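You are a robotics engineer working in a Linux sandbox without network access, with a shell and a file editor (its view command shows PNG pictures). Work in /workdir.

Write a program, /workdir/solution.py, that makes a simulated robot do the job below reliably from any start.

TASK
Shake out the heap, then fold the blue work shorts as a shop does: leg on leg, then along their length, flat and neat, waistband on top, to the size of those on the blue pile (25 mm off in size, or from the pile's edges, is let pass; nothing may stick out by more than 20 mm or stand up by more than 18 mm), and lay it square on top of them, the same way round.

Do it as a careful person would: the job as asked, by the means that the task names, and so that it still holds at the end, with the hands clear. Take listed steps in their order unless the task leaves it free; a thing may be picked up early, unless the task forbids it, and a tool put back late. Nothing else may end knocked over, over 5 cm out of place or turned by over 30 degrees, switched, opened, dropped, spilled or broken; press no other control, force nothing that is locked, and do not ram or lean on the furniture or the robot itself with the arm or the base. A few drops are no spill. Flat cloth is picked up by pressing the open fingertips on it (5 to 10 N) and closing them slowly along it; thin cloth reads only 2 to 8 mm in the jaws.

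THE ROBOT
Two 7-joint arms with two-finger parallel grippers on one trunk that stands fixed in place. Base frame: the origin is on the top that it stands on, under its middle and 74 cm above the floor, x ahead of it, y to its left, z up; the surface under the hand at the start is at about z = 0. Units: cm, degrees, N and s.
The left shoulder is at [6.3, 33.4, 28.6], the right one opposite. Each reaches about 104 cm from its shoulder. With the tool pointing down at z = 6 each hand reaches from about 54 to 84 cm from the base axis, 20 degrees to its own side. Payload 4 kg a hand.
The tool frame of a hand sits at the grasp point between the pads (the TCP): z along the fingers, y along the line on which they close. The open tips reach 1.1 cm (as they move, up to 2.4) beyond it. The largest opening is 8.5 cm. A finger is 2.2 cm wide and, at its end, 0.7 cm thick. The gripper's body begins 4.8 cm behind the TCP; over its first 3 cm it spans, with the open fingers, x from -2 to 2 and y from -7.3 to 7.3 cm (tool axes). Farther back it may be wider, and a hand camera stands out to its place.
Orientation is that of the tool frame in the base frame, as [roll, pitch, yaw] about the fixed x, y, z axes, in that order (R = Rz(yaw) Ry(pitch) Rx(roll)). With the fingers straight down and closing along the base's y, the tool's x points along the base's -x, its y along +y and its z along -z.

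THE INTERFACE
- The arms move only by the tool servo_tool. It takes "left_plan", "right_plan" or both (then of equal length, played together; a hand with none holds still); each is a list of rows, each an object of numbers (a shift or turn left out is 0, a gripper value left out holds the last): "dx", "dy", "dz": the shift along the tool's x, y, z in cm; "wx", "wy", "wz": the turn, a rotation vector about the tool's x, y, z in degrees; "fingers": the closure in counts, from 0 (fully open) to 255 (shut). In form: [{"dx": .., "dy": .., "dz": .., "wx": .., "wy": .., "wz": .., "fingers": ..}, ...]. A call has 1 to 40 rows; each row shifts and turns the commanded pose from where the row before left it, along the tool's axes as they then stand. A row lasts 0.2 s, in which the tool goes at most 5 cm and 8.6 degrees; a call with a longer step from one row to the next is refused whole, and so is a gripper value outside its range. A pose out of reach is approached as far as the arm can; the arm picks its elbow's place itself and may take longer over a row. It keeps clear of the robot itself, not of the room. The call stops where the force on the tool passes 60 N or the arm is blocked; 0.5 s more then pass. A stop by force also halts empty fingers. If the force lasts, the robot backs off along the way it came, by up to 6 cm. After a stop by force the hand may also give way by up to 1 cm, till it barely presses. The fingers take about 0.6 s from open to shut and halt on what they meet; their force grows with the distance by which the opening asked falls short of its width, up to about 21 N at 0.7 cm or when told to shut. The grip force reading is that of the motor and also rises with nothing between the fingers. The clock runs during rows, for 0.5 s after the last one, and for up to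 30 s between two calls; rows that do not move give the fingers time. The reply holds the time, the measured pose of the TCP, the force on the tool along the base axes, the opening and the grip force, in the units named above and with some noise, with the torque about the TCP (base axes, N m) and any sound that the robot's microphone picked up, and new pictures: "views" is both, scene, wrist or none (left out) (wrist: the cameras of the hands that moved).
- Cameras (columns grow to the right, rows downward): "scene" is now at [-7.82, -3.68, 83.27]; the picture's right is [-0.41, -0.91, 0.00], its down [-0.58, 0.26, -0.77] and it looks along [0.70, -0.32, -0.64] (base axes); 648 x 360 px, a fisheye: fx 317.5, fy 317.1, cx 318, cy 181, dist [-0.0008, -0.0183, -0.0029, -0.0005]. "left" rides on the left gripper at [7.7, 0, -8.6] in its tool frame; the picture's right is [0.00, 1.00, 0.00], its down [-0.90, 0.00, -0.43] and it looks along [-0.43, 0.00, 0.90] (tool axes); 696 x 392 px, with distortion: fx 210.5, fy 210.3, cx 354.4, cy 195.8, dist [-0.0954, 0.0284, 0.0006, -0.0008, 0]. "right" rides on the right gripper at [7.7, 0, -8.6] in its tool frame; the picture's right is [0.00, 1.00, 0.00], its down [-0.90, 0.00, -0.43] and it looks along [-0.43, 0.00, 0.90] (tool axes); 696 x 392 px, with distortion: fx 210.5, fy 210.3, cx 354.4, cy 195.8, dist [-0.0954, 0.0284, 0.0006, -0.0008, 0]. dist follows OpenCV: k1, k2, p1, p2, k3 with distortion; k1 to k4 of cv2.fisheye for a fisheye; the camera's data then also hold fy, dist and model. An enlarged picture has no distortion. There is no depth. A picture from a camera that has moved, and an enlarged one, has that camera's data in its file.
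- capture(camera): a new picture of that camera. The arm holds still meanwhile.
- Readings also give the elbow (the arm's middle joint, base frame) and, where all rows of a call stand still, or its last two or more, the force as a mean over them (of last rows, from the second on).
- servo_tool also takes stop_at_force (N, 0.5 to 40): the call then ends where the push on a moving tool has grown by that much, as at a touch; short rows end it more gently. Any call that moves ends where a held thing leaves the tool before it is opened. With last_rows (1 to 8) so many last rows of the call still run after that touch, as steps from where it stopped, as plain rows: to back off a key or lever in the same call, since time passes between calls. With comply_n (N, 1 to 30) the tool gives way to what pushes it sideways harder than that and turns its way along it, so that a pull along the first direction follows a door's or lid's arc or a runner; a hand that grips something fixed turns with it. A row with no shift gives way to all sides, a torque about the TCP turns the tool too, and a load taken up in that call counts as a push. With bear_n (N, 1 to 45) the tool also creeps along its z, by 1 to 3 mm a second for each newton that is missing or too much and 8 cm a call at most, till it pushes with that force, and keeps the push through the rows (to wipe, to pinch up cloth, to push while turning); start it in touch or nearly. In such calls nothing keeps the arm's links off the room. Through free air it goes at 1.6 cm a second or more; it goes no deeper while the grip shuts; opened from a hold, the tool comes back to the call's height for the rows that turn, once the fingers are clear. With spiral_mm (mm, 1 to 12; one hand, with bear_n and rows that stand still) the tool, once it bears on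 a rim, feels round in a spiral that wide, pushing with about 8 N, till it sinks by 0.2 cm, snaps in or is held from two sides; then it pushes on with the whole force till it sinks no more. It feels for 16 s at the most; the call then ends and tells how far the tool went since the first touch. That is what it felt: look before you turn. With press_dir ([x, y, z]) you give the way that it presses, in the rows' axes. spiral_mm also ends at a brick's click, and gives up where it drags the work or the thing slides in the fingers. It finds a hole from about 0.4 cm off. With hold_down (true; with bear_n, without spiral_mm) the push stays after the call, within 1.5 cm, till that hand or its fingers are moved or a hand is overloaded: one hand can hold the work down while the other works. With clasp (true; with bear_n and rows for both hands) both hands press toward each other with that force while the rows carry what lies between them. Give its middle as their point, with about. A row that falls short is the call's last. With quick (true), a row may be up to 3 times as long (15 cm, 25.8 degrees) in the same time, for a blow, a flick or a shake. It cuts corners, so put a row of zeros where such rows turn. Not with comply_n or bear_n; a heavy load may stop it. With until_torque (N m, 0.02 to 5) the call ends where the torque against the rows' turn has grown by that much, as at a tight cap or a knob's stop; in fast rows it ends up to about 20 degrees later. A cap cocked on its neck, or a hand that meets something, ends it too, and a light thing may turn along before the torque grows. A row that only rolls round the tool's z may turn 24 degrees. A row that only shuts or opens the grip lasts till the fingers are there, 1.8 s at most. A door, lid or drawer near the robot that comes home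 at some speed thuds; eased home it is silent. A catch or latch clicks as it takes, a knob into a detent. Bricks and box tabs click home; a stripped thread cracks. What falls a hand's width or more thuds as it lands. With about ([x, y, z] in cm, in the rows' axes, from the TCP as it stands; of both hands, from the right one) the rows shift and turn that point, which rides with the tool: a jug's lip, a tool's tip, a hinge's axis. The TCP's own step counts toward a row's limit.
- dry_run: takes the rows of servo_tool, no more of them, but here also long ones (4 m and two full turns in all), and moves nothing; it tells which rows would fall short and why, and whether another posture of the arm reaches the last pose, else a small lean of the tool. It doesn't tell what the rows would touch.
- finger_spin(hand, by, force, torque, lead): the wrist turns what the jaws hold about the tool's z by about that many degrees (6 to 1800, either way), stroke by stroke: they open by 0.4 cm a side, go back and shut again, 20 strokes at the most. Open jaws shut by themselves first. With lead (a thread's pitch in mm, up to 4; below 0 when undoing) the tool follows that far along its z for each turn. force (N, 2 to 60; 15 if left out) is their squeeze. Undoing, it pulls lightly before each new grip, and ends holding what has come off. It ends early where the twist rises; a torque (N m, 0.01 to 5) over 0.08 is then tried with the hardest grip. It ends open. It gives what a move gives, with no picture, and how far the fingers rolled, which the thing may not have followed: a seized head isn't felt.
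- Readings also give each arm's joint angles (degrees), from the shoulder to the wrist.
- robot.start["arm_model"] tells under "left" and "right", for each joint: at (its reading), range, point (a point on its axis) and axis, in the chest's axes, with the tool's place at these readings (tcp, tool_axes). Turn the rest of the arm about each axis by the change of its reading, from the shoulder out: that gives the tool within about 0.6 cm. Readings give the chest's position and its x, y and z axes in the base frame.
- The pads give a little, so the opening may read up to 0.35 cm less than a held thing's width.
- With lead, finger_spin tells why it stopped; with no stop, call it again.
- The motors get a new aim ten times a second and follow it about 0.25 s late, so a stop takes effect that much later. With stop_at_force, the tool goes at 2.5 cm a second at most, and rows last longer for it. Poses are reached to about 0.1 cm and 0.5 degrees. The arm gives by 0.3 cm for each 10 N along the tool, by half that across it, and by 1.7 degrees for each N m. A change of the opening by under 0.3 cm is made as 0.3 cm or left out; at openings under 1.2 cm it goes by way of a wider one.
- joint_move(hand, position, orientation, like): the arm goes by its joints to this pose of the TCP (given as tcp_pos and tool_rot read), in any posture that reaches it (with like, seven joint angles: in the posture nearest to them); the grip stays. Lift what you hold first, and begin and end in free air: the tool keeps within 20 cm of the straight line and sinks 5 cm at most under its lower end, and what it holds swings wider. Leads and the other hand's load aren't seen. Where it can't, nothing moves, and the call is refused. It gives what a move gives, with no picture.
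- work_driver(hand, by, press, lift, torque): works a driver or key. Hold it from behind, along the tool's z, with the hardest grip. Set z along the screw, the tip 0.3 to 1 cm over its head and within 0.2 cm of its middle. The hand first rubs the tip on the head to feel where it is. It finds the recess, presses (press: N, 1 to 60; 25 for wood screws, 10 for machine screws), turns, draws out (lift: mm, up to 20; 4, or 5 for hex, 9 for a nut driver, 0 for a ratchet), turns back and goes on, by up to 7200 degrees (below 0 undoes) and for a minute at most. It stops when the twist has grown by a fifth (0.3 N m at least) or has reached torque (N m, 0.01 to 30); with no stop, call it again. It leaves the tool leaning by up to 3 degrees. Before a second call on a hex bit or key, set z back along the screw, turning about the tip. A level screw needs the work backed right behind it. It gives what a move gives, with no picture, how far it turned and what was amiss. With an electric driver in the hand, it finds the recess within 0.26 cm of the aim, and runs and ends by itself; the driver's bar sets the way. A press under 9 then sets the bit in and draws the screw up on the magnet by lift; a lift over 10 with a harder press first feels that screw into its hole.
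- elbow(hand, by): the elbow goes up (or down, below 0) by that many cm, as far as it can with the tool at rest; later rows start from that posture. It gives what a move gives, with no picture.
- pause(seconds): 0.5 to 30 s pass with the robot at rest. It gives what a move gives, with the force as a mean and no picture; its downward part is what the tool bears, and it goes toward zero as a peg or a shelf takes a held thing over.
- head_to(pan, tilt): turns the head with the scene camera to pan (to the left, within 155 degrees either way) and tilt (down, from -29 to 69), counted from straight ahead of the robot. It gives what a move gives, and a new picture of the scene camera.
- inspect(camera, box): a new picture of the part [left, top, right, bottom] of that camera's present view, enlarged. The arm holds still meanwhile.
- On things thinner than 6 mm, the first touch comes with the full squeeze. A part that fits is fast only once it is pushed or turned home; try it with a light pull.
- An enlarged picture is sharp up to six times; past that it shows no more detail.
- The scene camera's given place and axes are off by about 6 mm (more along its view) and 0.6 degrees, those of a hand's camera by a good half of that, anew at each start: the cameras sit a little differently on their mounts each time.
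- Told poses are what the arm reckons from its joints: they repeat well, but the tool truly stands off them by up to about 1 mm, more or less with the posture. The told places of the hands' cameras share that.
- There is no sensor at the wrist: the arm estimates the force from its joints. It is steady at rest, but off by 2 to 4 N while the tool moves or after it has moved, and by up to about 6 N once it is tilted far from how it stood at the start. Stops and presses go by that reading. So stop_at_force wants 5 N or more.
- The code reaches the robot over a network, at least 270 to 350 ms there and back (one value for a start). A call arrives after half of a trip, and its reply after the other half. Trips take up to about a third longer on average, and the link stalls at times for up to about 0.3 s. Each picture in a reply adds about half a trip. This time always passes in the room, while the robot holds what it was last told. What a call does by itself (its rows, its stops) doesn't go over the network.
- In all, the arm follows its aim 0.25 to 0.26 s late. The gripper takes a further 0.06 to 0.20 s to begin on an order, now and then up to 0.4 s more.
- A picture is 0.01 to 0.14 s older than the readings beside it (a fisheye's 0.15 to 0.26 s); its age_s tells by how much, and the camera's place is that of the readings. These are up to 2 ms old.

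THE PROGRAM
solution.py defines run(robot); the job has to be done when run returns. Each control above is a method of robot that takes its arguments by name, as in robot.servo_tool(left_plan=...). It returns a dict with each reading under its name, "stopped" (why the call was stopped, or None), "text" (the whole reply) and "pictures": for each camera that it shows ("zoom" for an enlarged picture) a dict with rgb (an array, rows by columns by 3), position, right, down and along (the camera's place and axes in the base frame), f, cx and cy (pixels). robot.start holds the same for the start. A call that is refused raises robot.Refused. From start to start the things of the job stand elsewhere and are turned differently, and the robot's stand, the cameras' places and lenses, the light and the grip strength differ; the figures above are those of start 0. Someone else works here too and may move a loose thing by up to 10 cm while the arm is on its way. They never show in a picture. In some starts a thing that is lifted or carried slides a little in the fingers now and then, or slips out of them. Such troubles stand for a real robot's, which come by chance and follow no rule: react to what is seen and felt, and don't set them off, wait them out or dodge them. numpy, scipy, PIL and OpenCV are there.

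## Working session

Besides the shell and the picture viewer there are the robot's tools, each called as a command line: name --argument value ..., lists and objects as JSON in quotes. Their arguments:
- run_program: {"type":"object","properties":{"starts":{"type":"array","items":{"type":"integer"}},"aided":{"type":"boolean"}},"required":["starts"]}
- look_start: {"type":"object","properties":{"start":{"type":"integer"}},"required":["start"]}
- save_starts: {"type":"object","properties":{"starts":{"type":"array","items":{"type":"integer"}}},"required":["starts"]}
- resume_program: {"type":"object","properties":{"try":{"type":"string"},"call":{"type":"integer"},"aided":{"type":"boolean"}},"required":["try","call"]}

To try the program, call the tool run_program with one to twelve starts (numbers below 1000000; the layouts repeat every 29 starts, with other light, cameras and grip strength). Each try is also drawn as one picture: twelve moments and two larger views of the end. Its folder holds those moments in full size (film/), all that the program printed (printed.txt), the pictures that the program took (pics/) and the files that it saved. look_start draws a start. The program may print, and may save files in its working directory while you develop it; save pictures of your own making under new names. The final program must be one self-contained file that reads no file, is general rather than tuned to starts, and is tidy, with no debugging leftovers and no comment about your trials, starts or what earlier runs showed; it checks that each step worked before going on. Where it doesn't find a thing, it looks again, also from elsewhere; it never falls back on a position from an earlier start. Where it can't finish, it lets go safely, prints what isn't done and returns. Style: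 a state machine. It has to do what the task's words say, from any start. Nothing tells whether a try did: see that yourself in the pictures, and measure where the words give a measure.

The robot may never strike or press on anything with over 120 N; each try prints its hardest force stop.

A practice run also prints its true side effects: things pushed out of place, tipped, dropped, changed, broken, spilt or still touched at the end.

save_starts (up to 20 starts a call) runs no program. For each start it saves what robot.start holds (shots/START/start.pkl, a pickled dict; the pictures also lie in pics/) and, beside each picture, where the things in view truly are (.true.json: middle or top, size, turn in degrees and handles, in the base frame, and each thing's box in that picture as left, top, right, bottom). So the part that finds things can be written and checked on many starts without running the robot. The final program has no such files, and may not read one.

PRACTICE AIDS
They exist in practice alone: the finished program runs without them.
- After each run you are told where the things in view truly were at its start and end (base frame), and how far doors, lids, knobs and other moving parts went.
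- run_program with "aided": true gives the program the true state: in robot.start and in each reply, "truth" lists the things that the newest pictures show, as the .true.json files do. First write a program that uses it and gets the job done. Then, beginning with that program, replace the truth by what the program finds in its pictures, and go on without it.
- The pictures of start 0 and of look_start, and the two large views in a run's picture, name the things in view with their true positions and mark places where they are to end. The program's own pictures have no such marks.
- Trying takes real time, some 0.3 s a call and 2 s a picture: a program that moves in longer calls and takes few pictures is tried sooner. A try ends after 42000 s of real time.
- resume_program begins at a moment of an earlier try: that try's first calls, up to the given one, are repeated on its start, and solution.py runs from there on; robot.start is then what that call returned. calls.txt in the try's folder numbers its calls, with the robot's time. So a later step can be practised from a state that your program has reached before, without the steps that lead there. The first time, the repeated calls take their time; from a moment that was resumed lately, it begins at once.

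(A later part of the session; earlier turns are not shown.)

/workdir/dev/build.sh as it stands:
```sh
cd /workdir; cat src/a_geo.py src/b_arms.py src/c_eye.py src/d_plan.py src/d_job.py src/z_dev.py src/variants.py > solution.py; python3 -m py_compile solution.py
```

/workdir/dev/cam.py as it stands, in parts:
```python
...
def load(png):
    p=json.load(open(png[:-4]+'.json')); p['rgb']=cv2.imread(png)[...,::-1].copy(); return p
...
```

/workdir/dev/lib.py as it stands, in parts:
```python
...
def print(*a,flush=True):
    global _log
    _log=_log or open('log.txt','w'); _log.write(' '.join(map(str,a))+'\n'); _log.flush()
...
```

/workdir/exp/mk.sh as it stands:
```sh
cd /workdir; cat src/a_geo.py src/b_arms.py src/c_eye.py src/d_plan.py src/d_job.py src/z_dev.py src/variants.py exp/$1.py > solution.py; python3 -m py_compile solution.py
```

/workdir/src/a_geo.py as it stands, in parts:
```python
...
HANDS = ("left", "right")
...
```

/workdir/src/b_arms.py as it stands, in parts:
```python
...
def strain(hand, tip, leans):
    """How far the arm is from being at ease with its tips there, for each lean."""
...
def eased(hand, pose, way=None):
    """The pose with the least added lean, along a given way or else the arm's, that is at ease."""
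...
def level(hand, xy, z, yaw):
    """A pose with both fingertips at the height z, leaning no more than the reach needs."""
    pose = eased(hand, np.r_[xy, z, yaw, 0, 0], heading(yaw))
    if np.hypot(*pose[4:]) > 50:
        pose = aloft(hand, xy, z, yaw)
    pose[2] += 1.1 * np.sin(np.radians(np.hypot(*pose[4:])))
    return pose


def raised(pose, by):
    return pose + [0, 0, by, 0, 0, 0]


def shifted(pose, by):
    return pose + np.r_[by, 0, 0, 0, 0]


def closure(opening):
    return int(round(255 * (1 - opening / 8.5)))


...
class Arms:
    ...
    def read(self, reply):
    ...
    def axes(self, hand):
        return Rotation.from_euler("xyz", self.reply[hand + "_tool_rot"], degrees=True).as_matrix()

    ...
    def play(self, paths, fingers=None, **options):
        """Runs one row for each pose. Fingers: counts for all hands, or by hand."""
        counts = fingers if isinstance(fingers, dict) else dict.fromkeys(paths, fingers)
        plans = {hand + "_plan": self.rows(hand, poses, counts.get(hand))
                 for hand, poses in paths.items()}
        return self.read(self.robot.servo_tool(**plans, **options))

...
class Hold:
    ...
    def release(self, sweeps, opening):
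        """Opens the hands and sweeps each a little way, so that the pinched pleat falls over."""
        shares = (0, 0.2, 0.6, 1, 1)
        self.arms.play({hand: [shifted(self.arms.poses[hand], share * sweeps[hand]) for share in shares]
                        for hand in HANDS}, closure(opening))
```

```bash
cd /workdir; python3 - <<'E'
s=open('src/b_arms.py').read()
s=s.replace("""    if np.hypot(*pose[4:]) > 50:
        pose = aloft""","""    if np.hypot(*pose[4:]) > 50 or strain(hand, pose[:3], pose[4:]) > 0.5:
        pose = aloft""")
s=s.replace("""        shares = (0, 0.2, 0.6, 1, 1)
        self.arms.play({hand: [shifted(self.arms.poses[hand], share * sweeps[hand]) for share in shares]
                        for hand in HANDS}, closure(opening))""","""        arms, paths = self.arms, {}
        for hand in HANDS:
            pose = raised(arms.poses[hand], 0.4 * opening * abs(arms.axes(hand)[2, 1]))
            paths[hand] = [eased(hand, shifted(pose, share * sweeps[hand])) for share in (0, 0.2, 0.6, 1, 1)]
        arms.play(paths, closure(opening), quick=True)""")
open('src/b_arms.py','w').write(s)
E
python3 - <<'E'
import pickle,numpy as np
P=pickle.load(open('/workdir/dev/piles.pkl','rb'))
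for k in range(29): print(k,np.round(P[k],1))
E
cat dev/plan.py; cat exp/head.py | head -60
```

```text
0 [ 67.9 -14.3  57. ]
1 [ 50.1  20.1 105. ]
2 [ 57.2  22.9 102. ]
3 [61.6 25.4 93. ]
4 [53.  17.5 92. ]
5 [62.6 22.6 81. ]
6 [54.7 18.7 93. ]
7 [55.9 19.2 93. ]
8 [ 63.3  21.  104. ]
9 [ 72.6 -23.1  44. ]
10 [58.5 25.9 93. ]
11 [ 65.7  24.1 102. ]
12 [61.8 -6.7 43. ]
13 [46.  19.9 86. ]
14 [ 54.   23.3 102. ]
15 [60.7 22.  77. ]
16 [56.6 23.  95. ]
17 [62.2 20.4 91. ]
18 [55.3 19.8 98. ]
19 [ 28.7  59.5 135. ]
20 [ 58.6 -15.7  47. ]
21 [62.8 21.6 86. ]
22 [ 69.7 -15.8  60. ]
23 [ 55.4  20.5 103. ]
24 [ 52.5  22.5 108. ]
25 [ 28.9  52.7 150. ]
26 [53.5 21.3 98. ]
27 [58.8 22.  80. ]
28 [64.9 20.2 98. ]
import sys,pickle,time; sys.path.insert(0,'/workdir/dev'); import lay
exec(open('/workdir/solution.py').read())
def log(*a): print(st,*a)
class E: pass
def mkeye(st):
    e=E(); T=lay.TB.get(st,np.array([(-20,-40),(lay.PL[st][0]+19,-40),(lay.PL[st][0]+19,40),(-20,40.)])); e.wide={'position':np.array([-8,0,83.])}
    limbs=[]
    for h in HANDS:
        s=SIDE[h]; top=shoulder(h); el=np.array([18,42*s,68.]); w=np.array([40,56*s,59.]); t=np.array([40,56*s,28.])
        limbs+=[(top*[1,1,0],top,6),(top,el,7),(el,w,6),(w,t,5.5)]
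    hid=shadow(e.wide,limbs,0)|((GRID[...,0]<12)&(abs(GRID[...,1])<40)); tb=filled(T); e.on_wood=depth(tb); e.in_sight=depth(tb&~hid)
    e.pile=lay.PL[st][:2],lay.PL[st][2]; sh=placed(FOLDED,*e.pile); e.pile_mask=grown(filled(sh)|filled(cast(e.wide,lifted(sh,3.2),0)),1.5); e.off_pile=-depth(e.pile_mask); e.room=np.minimum(e.in_sight,e.off_pile); lay.TB[st]=T
    return e
if __name__=='__main__':
  ims=[]
  for st in map(int,sys.argv[1:]):
    e=mkeye(st); t=time.time(); p=Plan(e); im=cv2.resize(lay.base(st),None,fx=1.5,fy=1.5)
    def P(pts,s,col,closed=True): cv2.polylines(im,[(lay.px(placed(pts,s.origin,s.angle))*1.5).astype('i4')],closed,col,1,cv2.LINE_AA)
    for h in HANDS: P([(8,3),(0,0),(8,-3),(0,0),(50,0)],p.tail[h],(90,90,90),False)
    P([(0,26),(-23,19),(-23,-19),(0,-26)],p.pair,(0,0,255),False); P([(-39,26),(-39,-26)],p.pair,(120,120,255),False)
    P([(0,19),(26,27),(45,29),(45,4),(26,0),(45,-4),(45,-29),(26,-27),(0,-19)],p.open,(255,0,200)); P(HALVED,p.halved,(0,110,0))
    ims.append(im)
  print(time.time()-t)
  while len(ims)%4: ims.append(ims[0]*0)
  cv2.imwrite('/workdir/dev/m.png',np.vstack([np.hstack(ims[i:i+4]) for i in range(0,len(ims),4)]))

# ---- experiment harness
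import pickle, sys
sys.path.insert(0, '/workdir/dev'); import cam
def restore(robot, run_dir):
    job = Job(robot); _D['job'] = job; eye = job.eye
    f = run_dir + '/eye.pkl'
    if not os.path.exists(f):
        txt = open(run_dir + '/log.txt').read().split('\n')
        eye.error = np.array([l for l in txt if l.startswith('calib')][0].split('[')[1].strip(']').split(), float)
        eye.wide = cam.load(run_dir + '/pics/014_scene.png')
        pic = corrected(eye.wide, eye.error); wood, eye.tone = tones(pic)
        hidden = View(pic, eye.tone, [], 0).hidden
        eye.table = filled(find_table(pic, wood, hidden)); eye.open_table = depth(eye.table & ~hidden)
        v = View(pic, eye.tone, [], PILE_TOP)
        eye.set_pile(*find_pile(pic, sum(eye.on_table(v.cloth, 150)) > 0, v.hidden)[1:])
        pickle.dump({k: x for k, x in vars(eye).items() if k not in ('robot', 'arms')}, open(f, 'wb'))
    vars(eye).update(pickle.load(open(f, 'rb')))
    return job
def snap(job, tag, centre, r, z=0.0):
    p = job.eye.enlarged(np.r_[centre, z] + r * np.r_[np.eye(3)[:2], -np.eye(3)[:2]]); _D['n'] += 1
    cv2.imwrite('v%02d_%s.jpg' % (_D['n'], tag), p['rgb'][..., ::-1]); note(tag); tell(); return p
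def corner(i): return np.array(_D['truth']['own_corners'][i][:2])
def _run(robot): exp(robot)
def find_corner(mask, way, near=None, within=16):
    apex = farthest(mask, way, near, within)
    for _ in range(2):
        inward = unit(GRID[mask & (dist(GRID, apex) < 6)].mean(0) - apex)
        apex = farthest(mask, -inward, apex, 4)
    return apex, bearing(inward)
def near_yaw(hand, xy, yaw):
    out = bearing(xy - shoulder(hand)[:2]); return out + wrap(yaw - out, 180)
def wrist(job, hand, tag):
    p = job.robot.capture(camera=hand)['pictures'][hand]; _D['n'] += 1
    cv2.imwrite('v%02d_%s.jpg' % (_D['n'], tag), p['rgb'][..., ::-1])
def lay_path(L, end, drag=8):
    """(u, z) of the hands; u = 0 at the end."""
    T = L + drag
    return [(-T, L + 2.5), (-T + 13, L - 2.5), (-T + 24, L - 11), (-5, end + 3.5), (0, end)]
def edge_corners(mask, back, pts_within=None):
    pts = GRID[mask]; a = bearing(back)
    q = local(pts, (0, 0), a); q = q[q[:, 0] > q[:, 0].max() - 8]
    c0 = q[(q[:, 0] + q[:, 1]).argmax()]; c1 = q[(q[:, 0] - q[:, 1]).argmax()]
    return placed([c0, c1], (0, 0), a)
def open_marks(mask, waist, angle):
    """waist corners, crotch, and for a station u the gap's ends."""
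    right, left = edge_corners(mask, heading(angle + 180))[::1]
    if (left - right) @ heading(angle + 90) < 0: left, right = right, left
    mid = (left + right) / 2
    us, vs = np.arange(-4, 52, 0.25), np.arange(-16, 16.1, 0.25)
    lat = np.stack(np.meshgrid(us, vs, indexing='ij'), -1)
    inside = value_at(mask.astype('f4'), placed(lat, mid, angle)) > 0.5
    near = abs(vs) < 7
    edge = np.array([us[inside[:, j].argmax()] for j in np.where(near)[0]])
    slope, u0 = np.polyfit(vs[near], edge, 1)
    rows = [i for i in range(len(us)) if us[i] > 18 and not inside[i, abs(vs) < 6].all()]
    i0 = rows[0]; v = vs[(~inside[i0]) & (abs(vs) < 6)].mean(); crotch = (us[i0], v)
    gaps = []
    for i in range(i0 + 4, len(us)):
        j = np.abs(vs - v).argmin(); lo = hi = j
```

```bash
cd /workdir; cat > src/variants.py <<'E'
BASE = dict(limit=170, wgrip='diag', wend=2.0, wsweep=3.0, nopen=4.5, hstretch=0.0, hend=2.0, hsweep=3.0, hfit=0.25, fopen=5.0, fback=1.8, fend=2.5, fsweep=0.0)
B = dict(BASE, wgrip='perp', wend=3.0, wsweep=2.0, hend=3.2, hsweep=2.0, hstretch=0.7, fend=3.5, fsweep=1.5)
C = dict(BASE, wend=3.5, wsweep=0.0, hend=1.3, hsweep=4.5, hstretch=0.7, fopen=6.0, fend=1.8)
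VARIANTS = {'*': BASE, 3: B, 7: B, 15: B, 22: B, 4: C, 11: C, 17: C, 25: C}
E
sh dev/build.sh; for s in 0 22 25 9; do echo $s; done | xargs -P 2 -I{} sh -c 'OMP_NUM_THREADS=1 python3 dev/mock.py {} > /tmp/mock{}.txt 2>&1'; for s in 0 22 25 9; do cut -c1-200 /tmp/mock$s.txt; done
```

```text
0 plan right ([30.0, -20.0], 70.0, 1.9) ([32.0, 3.0], -70.0, 1.2) ([70.0, -16.0], 30.0, 0.1) ([32.0, -21.0], 65.0, 2.1) ([26.0, -16.0], 20.0, 5.3)

22 plan right ([35.0, 2.0], 100.0, 1.9) ([34.0, 2.0], -70.0, 1.2) ([70.0, -16.0], 30.0, 0.1) ([32.0, -21.0], 65.0, 1.8) ([29.0, -20.0], 25.0, 3.5)
  MOCK strain 1.1 gap 19.2 roll 93 ['move', 'carry', 'lay_pair'] [ 28. -11.  58.] [ 52. -54.  58.]
  MOCK strain 0.0 gap 5.1 roll 152 ['move', 'carry', 'lay_on_pile'] [56.  6. 39.] [ 43. -13.  39.]
  MOCK strain 0.0 gap 5.7 roll 152 ['shake', 'lay_on_pile', 'run'] [56.  6. 39.] [ 43. -13.  39.]
  MOCK strain 0.0 gap 5.7 roll 152 ['move', 'lay', 'lay_on_pile'] [ 84. -13.   9.] [ 72. -32.   9.]

25 plan right ([30.0, -10.0], 70.0, 1.2) ([34.0, 21.0], -90.0, 2.4) ([70.0, 16.0], -20.0, 0.1) ([28.0, -3.0], 45.0, 4.7) ([44.0, -12.0], 45.0, 0.1)
  MOCK strain 1.2 gap 5.0 roll 112 ['move', 'carry', 'lay_on_pile'] [ 7. 39. 39.] [25. 26. 39.]
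  MOCK strain 1.2 gap 5.7 roll 112 ['shake', 'lay_on_pile', 'run'] [ 7. 39. 39.] [25. 26. 39.]

9 plan right ([32.0, -6.0], 90.0, 1.6) ([38.0, -2.0], -70.0, 1.2) ([70.0, -21.0], 30.0, 0.1) ([34.0, -22.0], 60.0, 1.4) ([40.0, -28.0], 45.0, 3.2)
  MOCK strain 0.0 gap 4.9 roll 166 ['move', 'carry', 'lay_on_pile'] [65.  2. 39.] [ 48. -13.  39.]
  MOCK strain 0.0 gap 4.9 roll 166 ['shake', 'lay_on_pile', 'run'] [65.  2. 39.] [ 48. -13.  39.]
  MOCK strain 0.0 gap 5.0 roll 166 ['move', 'lay', 'lay_on_pile'] [ 86. -24.   8.] [ 71. -40.   8.]
```

run_program --starts '[2,6,14,0,3,7,15,22,4,11,17,25]' --aided true

```text
start 2: the program ran to its end; ended at 195 s after 59 calls; force stops 0; side effects: work shorts is still touched; picture: runs/032_start2/film.png
truly, at the start (base frame, cm): blue work shorts middle [60.0, -19.2, 3.2], its own corners (two of the hem, then the upper outer ends) [[54.3, -16.6, 0.1], [58.9, -26.7, 0.1], [57.1, -28.9, 2.6], [50.1, -17.3, 0.5]], the middle of its top edge [61.2, -27.7, 4.5], 19% lying open; folded blue work shorts middle [57.2, 22.9, 2.4], turned 102.0 degrees; folded blue work shorts middle [58.9, 22.6, 0.8], turned 100.0 degrees
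truly, at the end (base frame, cm): blue work shorts middle [59.2, -11.1, 3.3], its own corners (two of the hem, then the upper outer ends) [[56.2, 10.6, 7.9], [73.9, -33.5, 2.3], [64.1, -20.2, 0.7], [60.1, -15.0, 1.0]], the middle of its top edge [56.9, -11.8, 0.7], 26% lying open; folded blue work shorts middle [57.2, 22.9, 2.4], turned 102.0 degrees; folded blue work shorts middle [58.9, 22.6, 0.8], turned 100.0 degrees

start 6: the program ran to its end; ended at 177 s after 58 calls; force stops 0; side effects: work shorts is still touched; picture: runs/032_start6/film.png
truly, at the start (base frame, cm): blue work shorts middle [67.2, -19.8, 3.2], its own corners (two of the hem, then the upper outer ends) [[61.5, -17.3, 0.1], [66.4, -27.3, 0.1], [64.7, -29.6, 2.6], [57.3, -18.2, 0.5]], the middle of its top edge [68.8, -28.2, 4.5], 19% lying open; folded blue work shorts middle [54.7, 18.7, 2.4], turned 93.0 degrees; folded blue work shorts middle [56.6, 18.9, 0.8], turned 90.0 degrees
truly, at the end (base frame, cm): blue work shorts middle [71.9, -31.0, 4.0], its own corners (two of the hem, then the upper outer ends) [[55.5, -7.4, 0.9], [79.9, -47.3, 3.5], [75.8, -43.6, -4.5], [68.0, -26.5, 0.1]], the middle of its top edge [71.4, -34.0, 0.1], 23% lying open; folded blue work shorts middle [56.6, 18.9, 0.8], turned 90.0 degrees; folded blue work shorts middle [54.7, 18.7, 2.4], turned 93.0 degrees

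start 14: the program ran to its end; ended at 180 s after 60 calls; force stops 0; side effects: work shorts is still touched; picture: runs/032_start14/film.png
truly, at the start (base frame, cm): blue work shorts middle [66.6, -17.3, 3.2], its own corners (two of the hem, then the upper outer ends) [[63.2, -12.0, 0.1], [61.7, -23.0, 0.1], [59.0, -24.0, 2.6], [59.2, -10.4, 0.5]], the middle of its top edge [63.2, -25.1, 4.5], 20% lying open; folded blue work shorts middle [54.0, 23.3, 2.4], turned 102.0 degrees; folded blue work shorts middle [55.6, 23.0, 0.8], turned 100.0 degrees
truly, at the end (base frame, cm): blue work shorts middle [32.9, 9.1, 3.4], its own corners (two of the hem, then the upper outer ends) [[36.4, 3.8, 0.1], [32.8, -13.5, 8.4], [18.0, 14.2, 0.6], [33.8, 31.0, 0.2]], the middle of its top edge [25.5, 21.2, 0.1], 33% lying open; folded blue work shorts middle [54.0, 23.3, 2.4], turned 102.0 degrees; folded blue work shorts middle [55.6, 23.0, 0.8], turned 100.0 degrees

start 0: the program ran to its end; ended at 203 s after 61 calls; force stops 0; side effects: work shorts is still touched; picture: runs/032_start0/film.png
truly, at the start (base frame, cm): blue work shorts middle [46.5, -47.0, 3.2], its own corners (two of the hem, then the upper outer ends) [[45.5, -40.8, 0.1], [39.6, -50.2, 0.1], [36.8, -49.9, 2.6], [42.6, -37.7, 0.5]], the middle of its top edge [40.1, -52.7, 4.5], 19% lying open; folded blue work shorts middle [67.9, -14.3, 2.4], turned 57.0 degrees; folded blue work shorts middle [69.0, -15.6, 0.8], turned 54.0 degrees
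truly, at the end (base frame, cm): blue work shorts middle [31.5, 31.1, 1.8], its own corners (two of the hem, then the upper outer ends) [[24.4, 53.6, -2.2], [30.7, 2.3, 10.4], [35.9, 16.0, 0.1], [34.7, 42.2, 0.4]], the middle of its top edge [41.9, 26.5, 0.6], 35% lying open; folded blue work shorts middle [67.9, -14.3, 2.4], turned 57.0 degrees; folded blue work shorts middle [69.0, -15.6, 0.8], turned 54.0 degrees

start 3: the program ran to its end; ended at 191 s after 67 calls; force stops 0; side effects: work shorts is still touched; picture: runs/032_start3/film.png
truly, at the start (base frame, cm): blue work shorts middle [61.5, -17.7, 3.2], its own corners (two of the hem, then the upper outer ends) [[55.7, -15.4, 0.1], [61.0, -25.2, 0.1], [59.3, -27.5, 2.6], [51.5, -16.5, 0.5]], the middle of its top edge [63.4, -26.1, 4.5], 20% lying open; folded blue work shorts middle [61.6, 25.4, 2.4], turned 93.0 degrees; folded blue work shorts middle [63.5, 25.6, 0.8], turned 90.0 degrees
truly, at the end (base frame, cm): blue work shorts middle [60.0, -33.3, 0.6], its own corners (two of the hem, then the upper outer ends) [[42.4, -14.5, 11.4], [52.3, -23.4, 8.4], [69.9, -43.6, -18.9], [68.8, -38.9, 0.7]], the middle of its top edge [71.7, -38.0, -8.4], 23% lying open

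start 7: the program ran to its end; ended at 180 s after 59 calls; force stops 0; side effects: work shorts is still touched; picture: runs/032_start7/film.png
truly, at the start (base frame, cm): blue work shorts middle [70.1, -16.7, 3.2], its own corners (two of the hem, then the upper outer ends) [[65.7, -12.3, 0.1], [66.5, -23.4, 0.1], [64.0, -24.8, 2.6], [61.5, -11.5, 0.5]], the middle of its top edge [68.3, -25.2, 4.5], 19% lying open; folded blue work shorts middle [55.9, 19.2, 2.4], turned 93.0 degrees; folded blue work shorts middle [57.8, 19.3, 0.8], turned 91.0 degrees
truly, at the end (base frame, cm): blue work shorts middle [34.2, 14.0, 3.3], its own corners (two of the hem, then the upper outer ends) [[25.9, 0.0, 8.1], [36.7, 22.5, 0.4], [21.0, 18.2, 0.5], [46.9, 0.7, 0.7]], the middle of its top edge [33.3, 6.0, 4.6], 25% lying open; folded blue work shorts middle [55.9, 19.2, 2.4], turned 93.0 degrees; folded blue work shorts middle [57.8, 19.3, 0.8], turned 91.0 degrees

start 15: the program ran to its end; ended at 184 s after 61 calls; force stops 0; side effects: none; picture: runs/032_start15/film.png
truly, at the start (base frame, cm): blue work shorts middle [61.5, -17.3, 3.2], its own corners (two of the hem, then the upper outer ends) [[55.8, -14.7, 0.1], [60.4, -24.9, 0.1], [58.6, -27.1, 2.6], [51.6, -15.5, 0.5]], the middle of its top edge [62.8, -25.8, 4.5], 19% lying open; folded blue work shorts middle [60.7, 22.0, 2.4], turned 77.0 degrees; folded blue work shorts middle [61.9, 20.7, 0.8], turned 74.0 degrees
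truly, at the end (base frame, cm): blue work shorts middle [46.4, -2.0, 1.8], its own corners (two of the hem, then the upper outer ends) [[48.4, -21.6, 0.1], [75.7, 10.0, 0.8], [31.1, 18.9, 0.1], [22.3, -12.5, 0.6]], the middle of its top edge [25.0, 2.4, 0.2], 62% lying open

start 22: the program ran to its end; ended at 180 s after 55 calls; force stops 0; side effects: work shorts is still touched; picture: runs/032_start22/film.png
truly, at the start (base frame, cm): blue work shorts middle [42.6, -49.4, 3.2], its own corners (two of the hem, then the upper outer ends) [[43.1, -43.2, 0.1], [35.2, -51.0, 0.1], [32.5, -50.1, 2.6], [40.9, -39.5, 0.5]], the middle of its top edge [35.1, -53.6, 4.5], 19% lying open; folded blue work shorts middle [69.7, -15.8, 2.4], turned 60.0 degrees
truly, at the end (base frame, cm): blue work shorts middle [30.1, 29.9, 4.3], its own corners (two of the hem, then the upper outer ends) [[23.5, 47.9, 1.1], [43.1, 5.1, 0.1], [25.5, 22.5, 0.1], [19.6, 47.9, 3.9]], the middle of its top edge [25.9, 33.1, 0.1], 31% lying open; folded blue work shorts middle [69.7, -15.8, 2.4], turned 60.0 degrees; folded blue work shorts middle [70.8, -17.4, 0.8], turned 57.0 degrees

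start 4: the program ran to its end; ended at 193 s after 63 calls; force stops 0; side effects: none; picture: runs/032_start4/film.png
truly, at the start (base frame, cm): blue work shorts middle [67.2, -17.1, 3.2], its own corners (two of the hem, then the upper outer ends) [[61.6, -14.3, 0.1], [65.9, -24.6, 0.1], [64.1, -26.7, 2.6], [57.3, -15.0, 0.5]], the middle of its top edge [68.3, -25.6, 4.5], 19% lying open; folded blue work shorts middle [53.0, 17.5, 2.4], turned 92.0 degrees; folded blue work shorts middle [54.9, 17.8, 0.8], turned 89.0 degrees
truly, at the end (base frame, cm): blue work shorts middle [48.5, -7.3, 2.0], its own corners (two of the hem, then the upper outer ends) [[71.5, 14.6, 0.6], [48.1, -26.2, 0.1], [25.5, -19.9, 0.3], [34.5, 13.8, 0.3]], the middle of its top edge [29.3, -2.4, 0.3], 62% lying open

start 11: the program ran to its end; ended at 179 s after 61 calls; force stops 0; side effects: work shorts is still touched; picture: runs/032_start11/film.png
truly, at the start (base frame, cm): blue work shorts middle [67.5, -16.7, 3.2], its own corners (two of the hem, then the upper outer ends) [[62.5, -12.9, 0.1], [64.8, -23.8, 0.1], [62.6, -25.5, 2.6], [58.2, -12.7, 0.5]], the middle of its top edge [66.9, -25.2, 4.5], 19% lying open
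truly, at the end (base frame, cm): blue work shorts middle [41.6, 21.1, 3.3], its own corners (two of the hem, then the upper outer ends) [[48.9, 38.8, 1.9], [29.0, 3.1, 9.2], [39.3, 18.4, 0.1], [54.7, 31.7, 6.0]], the middle of its top edge [47.9, 15.4, 0.2], 29% lying open; folded blue work shorts middle [65.7, 24.1, 2.4], turned 102.0 degrees; folded blue work shorts middle [67.4, 23.9, 0.8], turned 99.0 degrees

start 17: the program ran to its end; ended at 259 s after 84 calls; force stops 0; side effects: none; picture: runs/032_start17/film.png
truly, at the start (base frame, cm): blue work shorts middle [62.5, -18.9, 3.2], its own corners (two of the hem, then the upper outer ends) [[57.4, -15.2, 0.1], [59.9, -26.0, 0.1], [57.7, -27.8, 2.6], [53.1, -15.0, 0.5]], the middle of its top edge [62.0, -27.5, 4.5], 19% lying open; folded blue work shorts middle [62.2, 20.4, 2.4], turned 91.0 degrees; folded blue work shorts middle [64.2, 20.7, 0.8], turned 88.0 degrees
truly, at the end (base frame, cm): blue work shorts middle [63.9, 17.8, 4.3], its own corners (two of the hem, then the upper outer ends) [[61.4, 34.6, 3.8], [57.5, 32.8, 3.8], [48.3, 20.3, 3.5], [48.0, 24.0, 4.4]], the middle of its top edge [48.9, 6.1, 6.4], 32% lying open

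start 25: the program ran to its end; ended at 189 s after 61 calls; force stops 0; side effects: work shorts is still touched; picture: runs/032_start25/film.png
truly, at the start (base frame, cm): blue work shorts middle [61.3, 30.6, 3.2], its own corners (two of the hem, then the upper outer ends) [[55.2, 31.4, 0.1], [62.6, 23.1, 0.1], [61.5, 20.5, 2.6], [51.3, 29.4, 0.5]], the middle of its top edge [65.1, 22.9, 4.5], 20% lying open; folded blue work shorts middle [28.9, 52.7, 2.4], turned 150.0 degrees; folded blue work shorts middle [30.5, 53.8, 0.8], turned 147.0 degrees
truly, at the end (base frame, cm): blue work shorts middle [34.4, 0.2, 2.9], its own corners (two of the hem, then the upper outer ends) [[27.7, -1.8, 0.1], [37.7, 30.9, 12.5], [21.4, -1.8, 3.0], [35.8, -23.5, 1.0]], the middle of its top edge [33.0, -16.8, 1.3], 30% lying open; folded blue work shorts middle [28.9, 52.7, 2.4], turned 150.0 degrees; folded blue work shorts middle [30.5, 53.8, 0.8], turned 147.0 degrees
```

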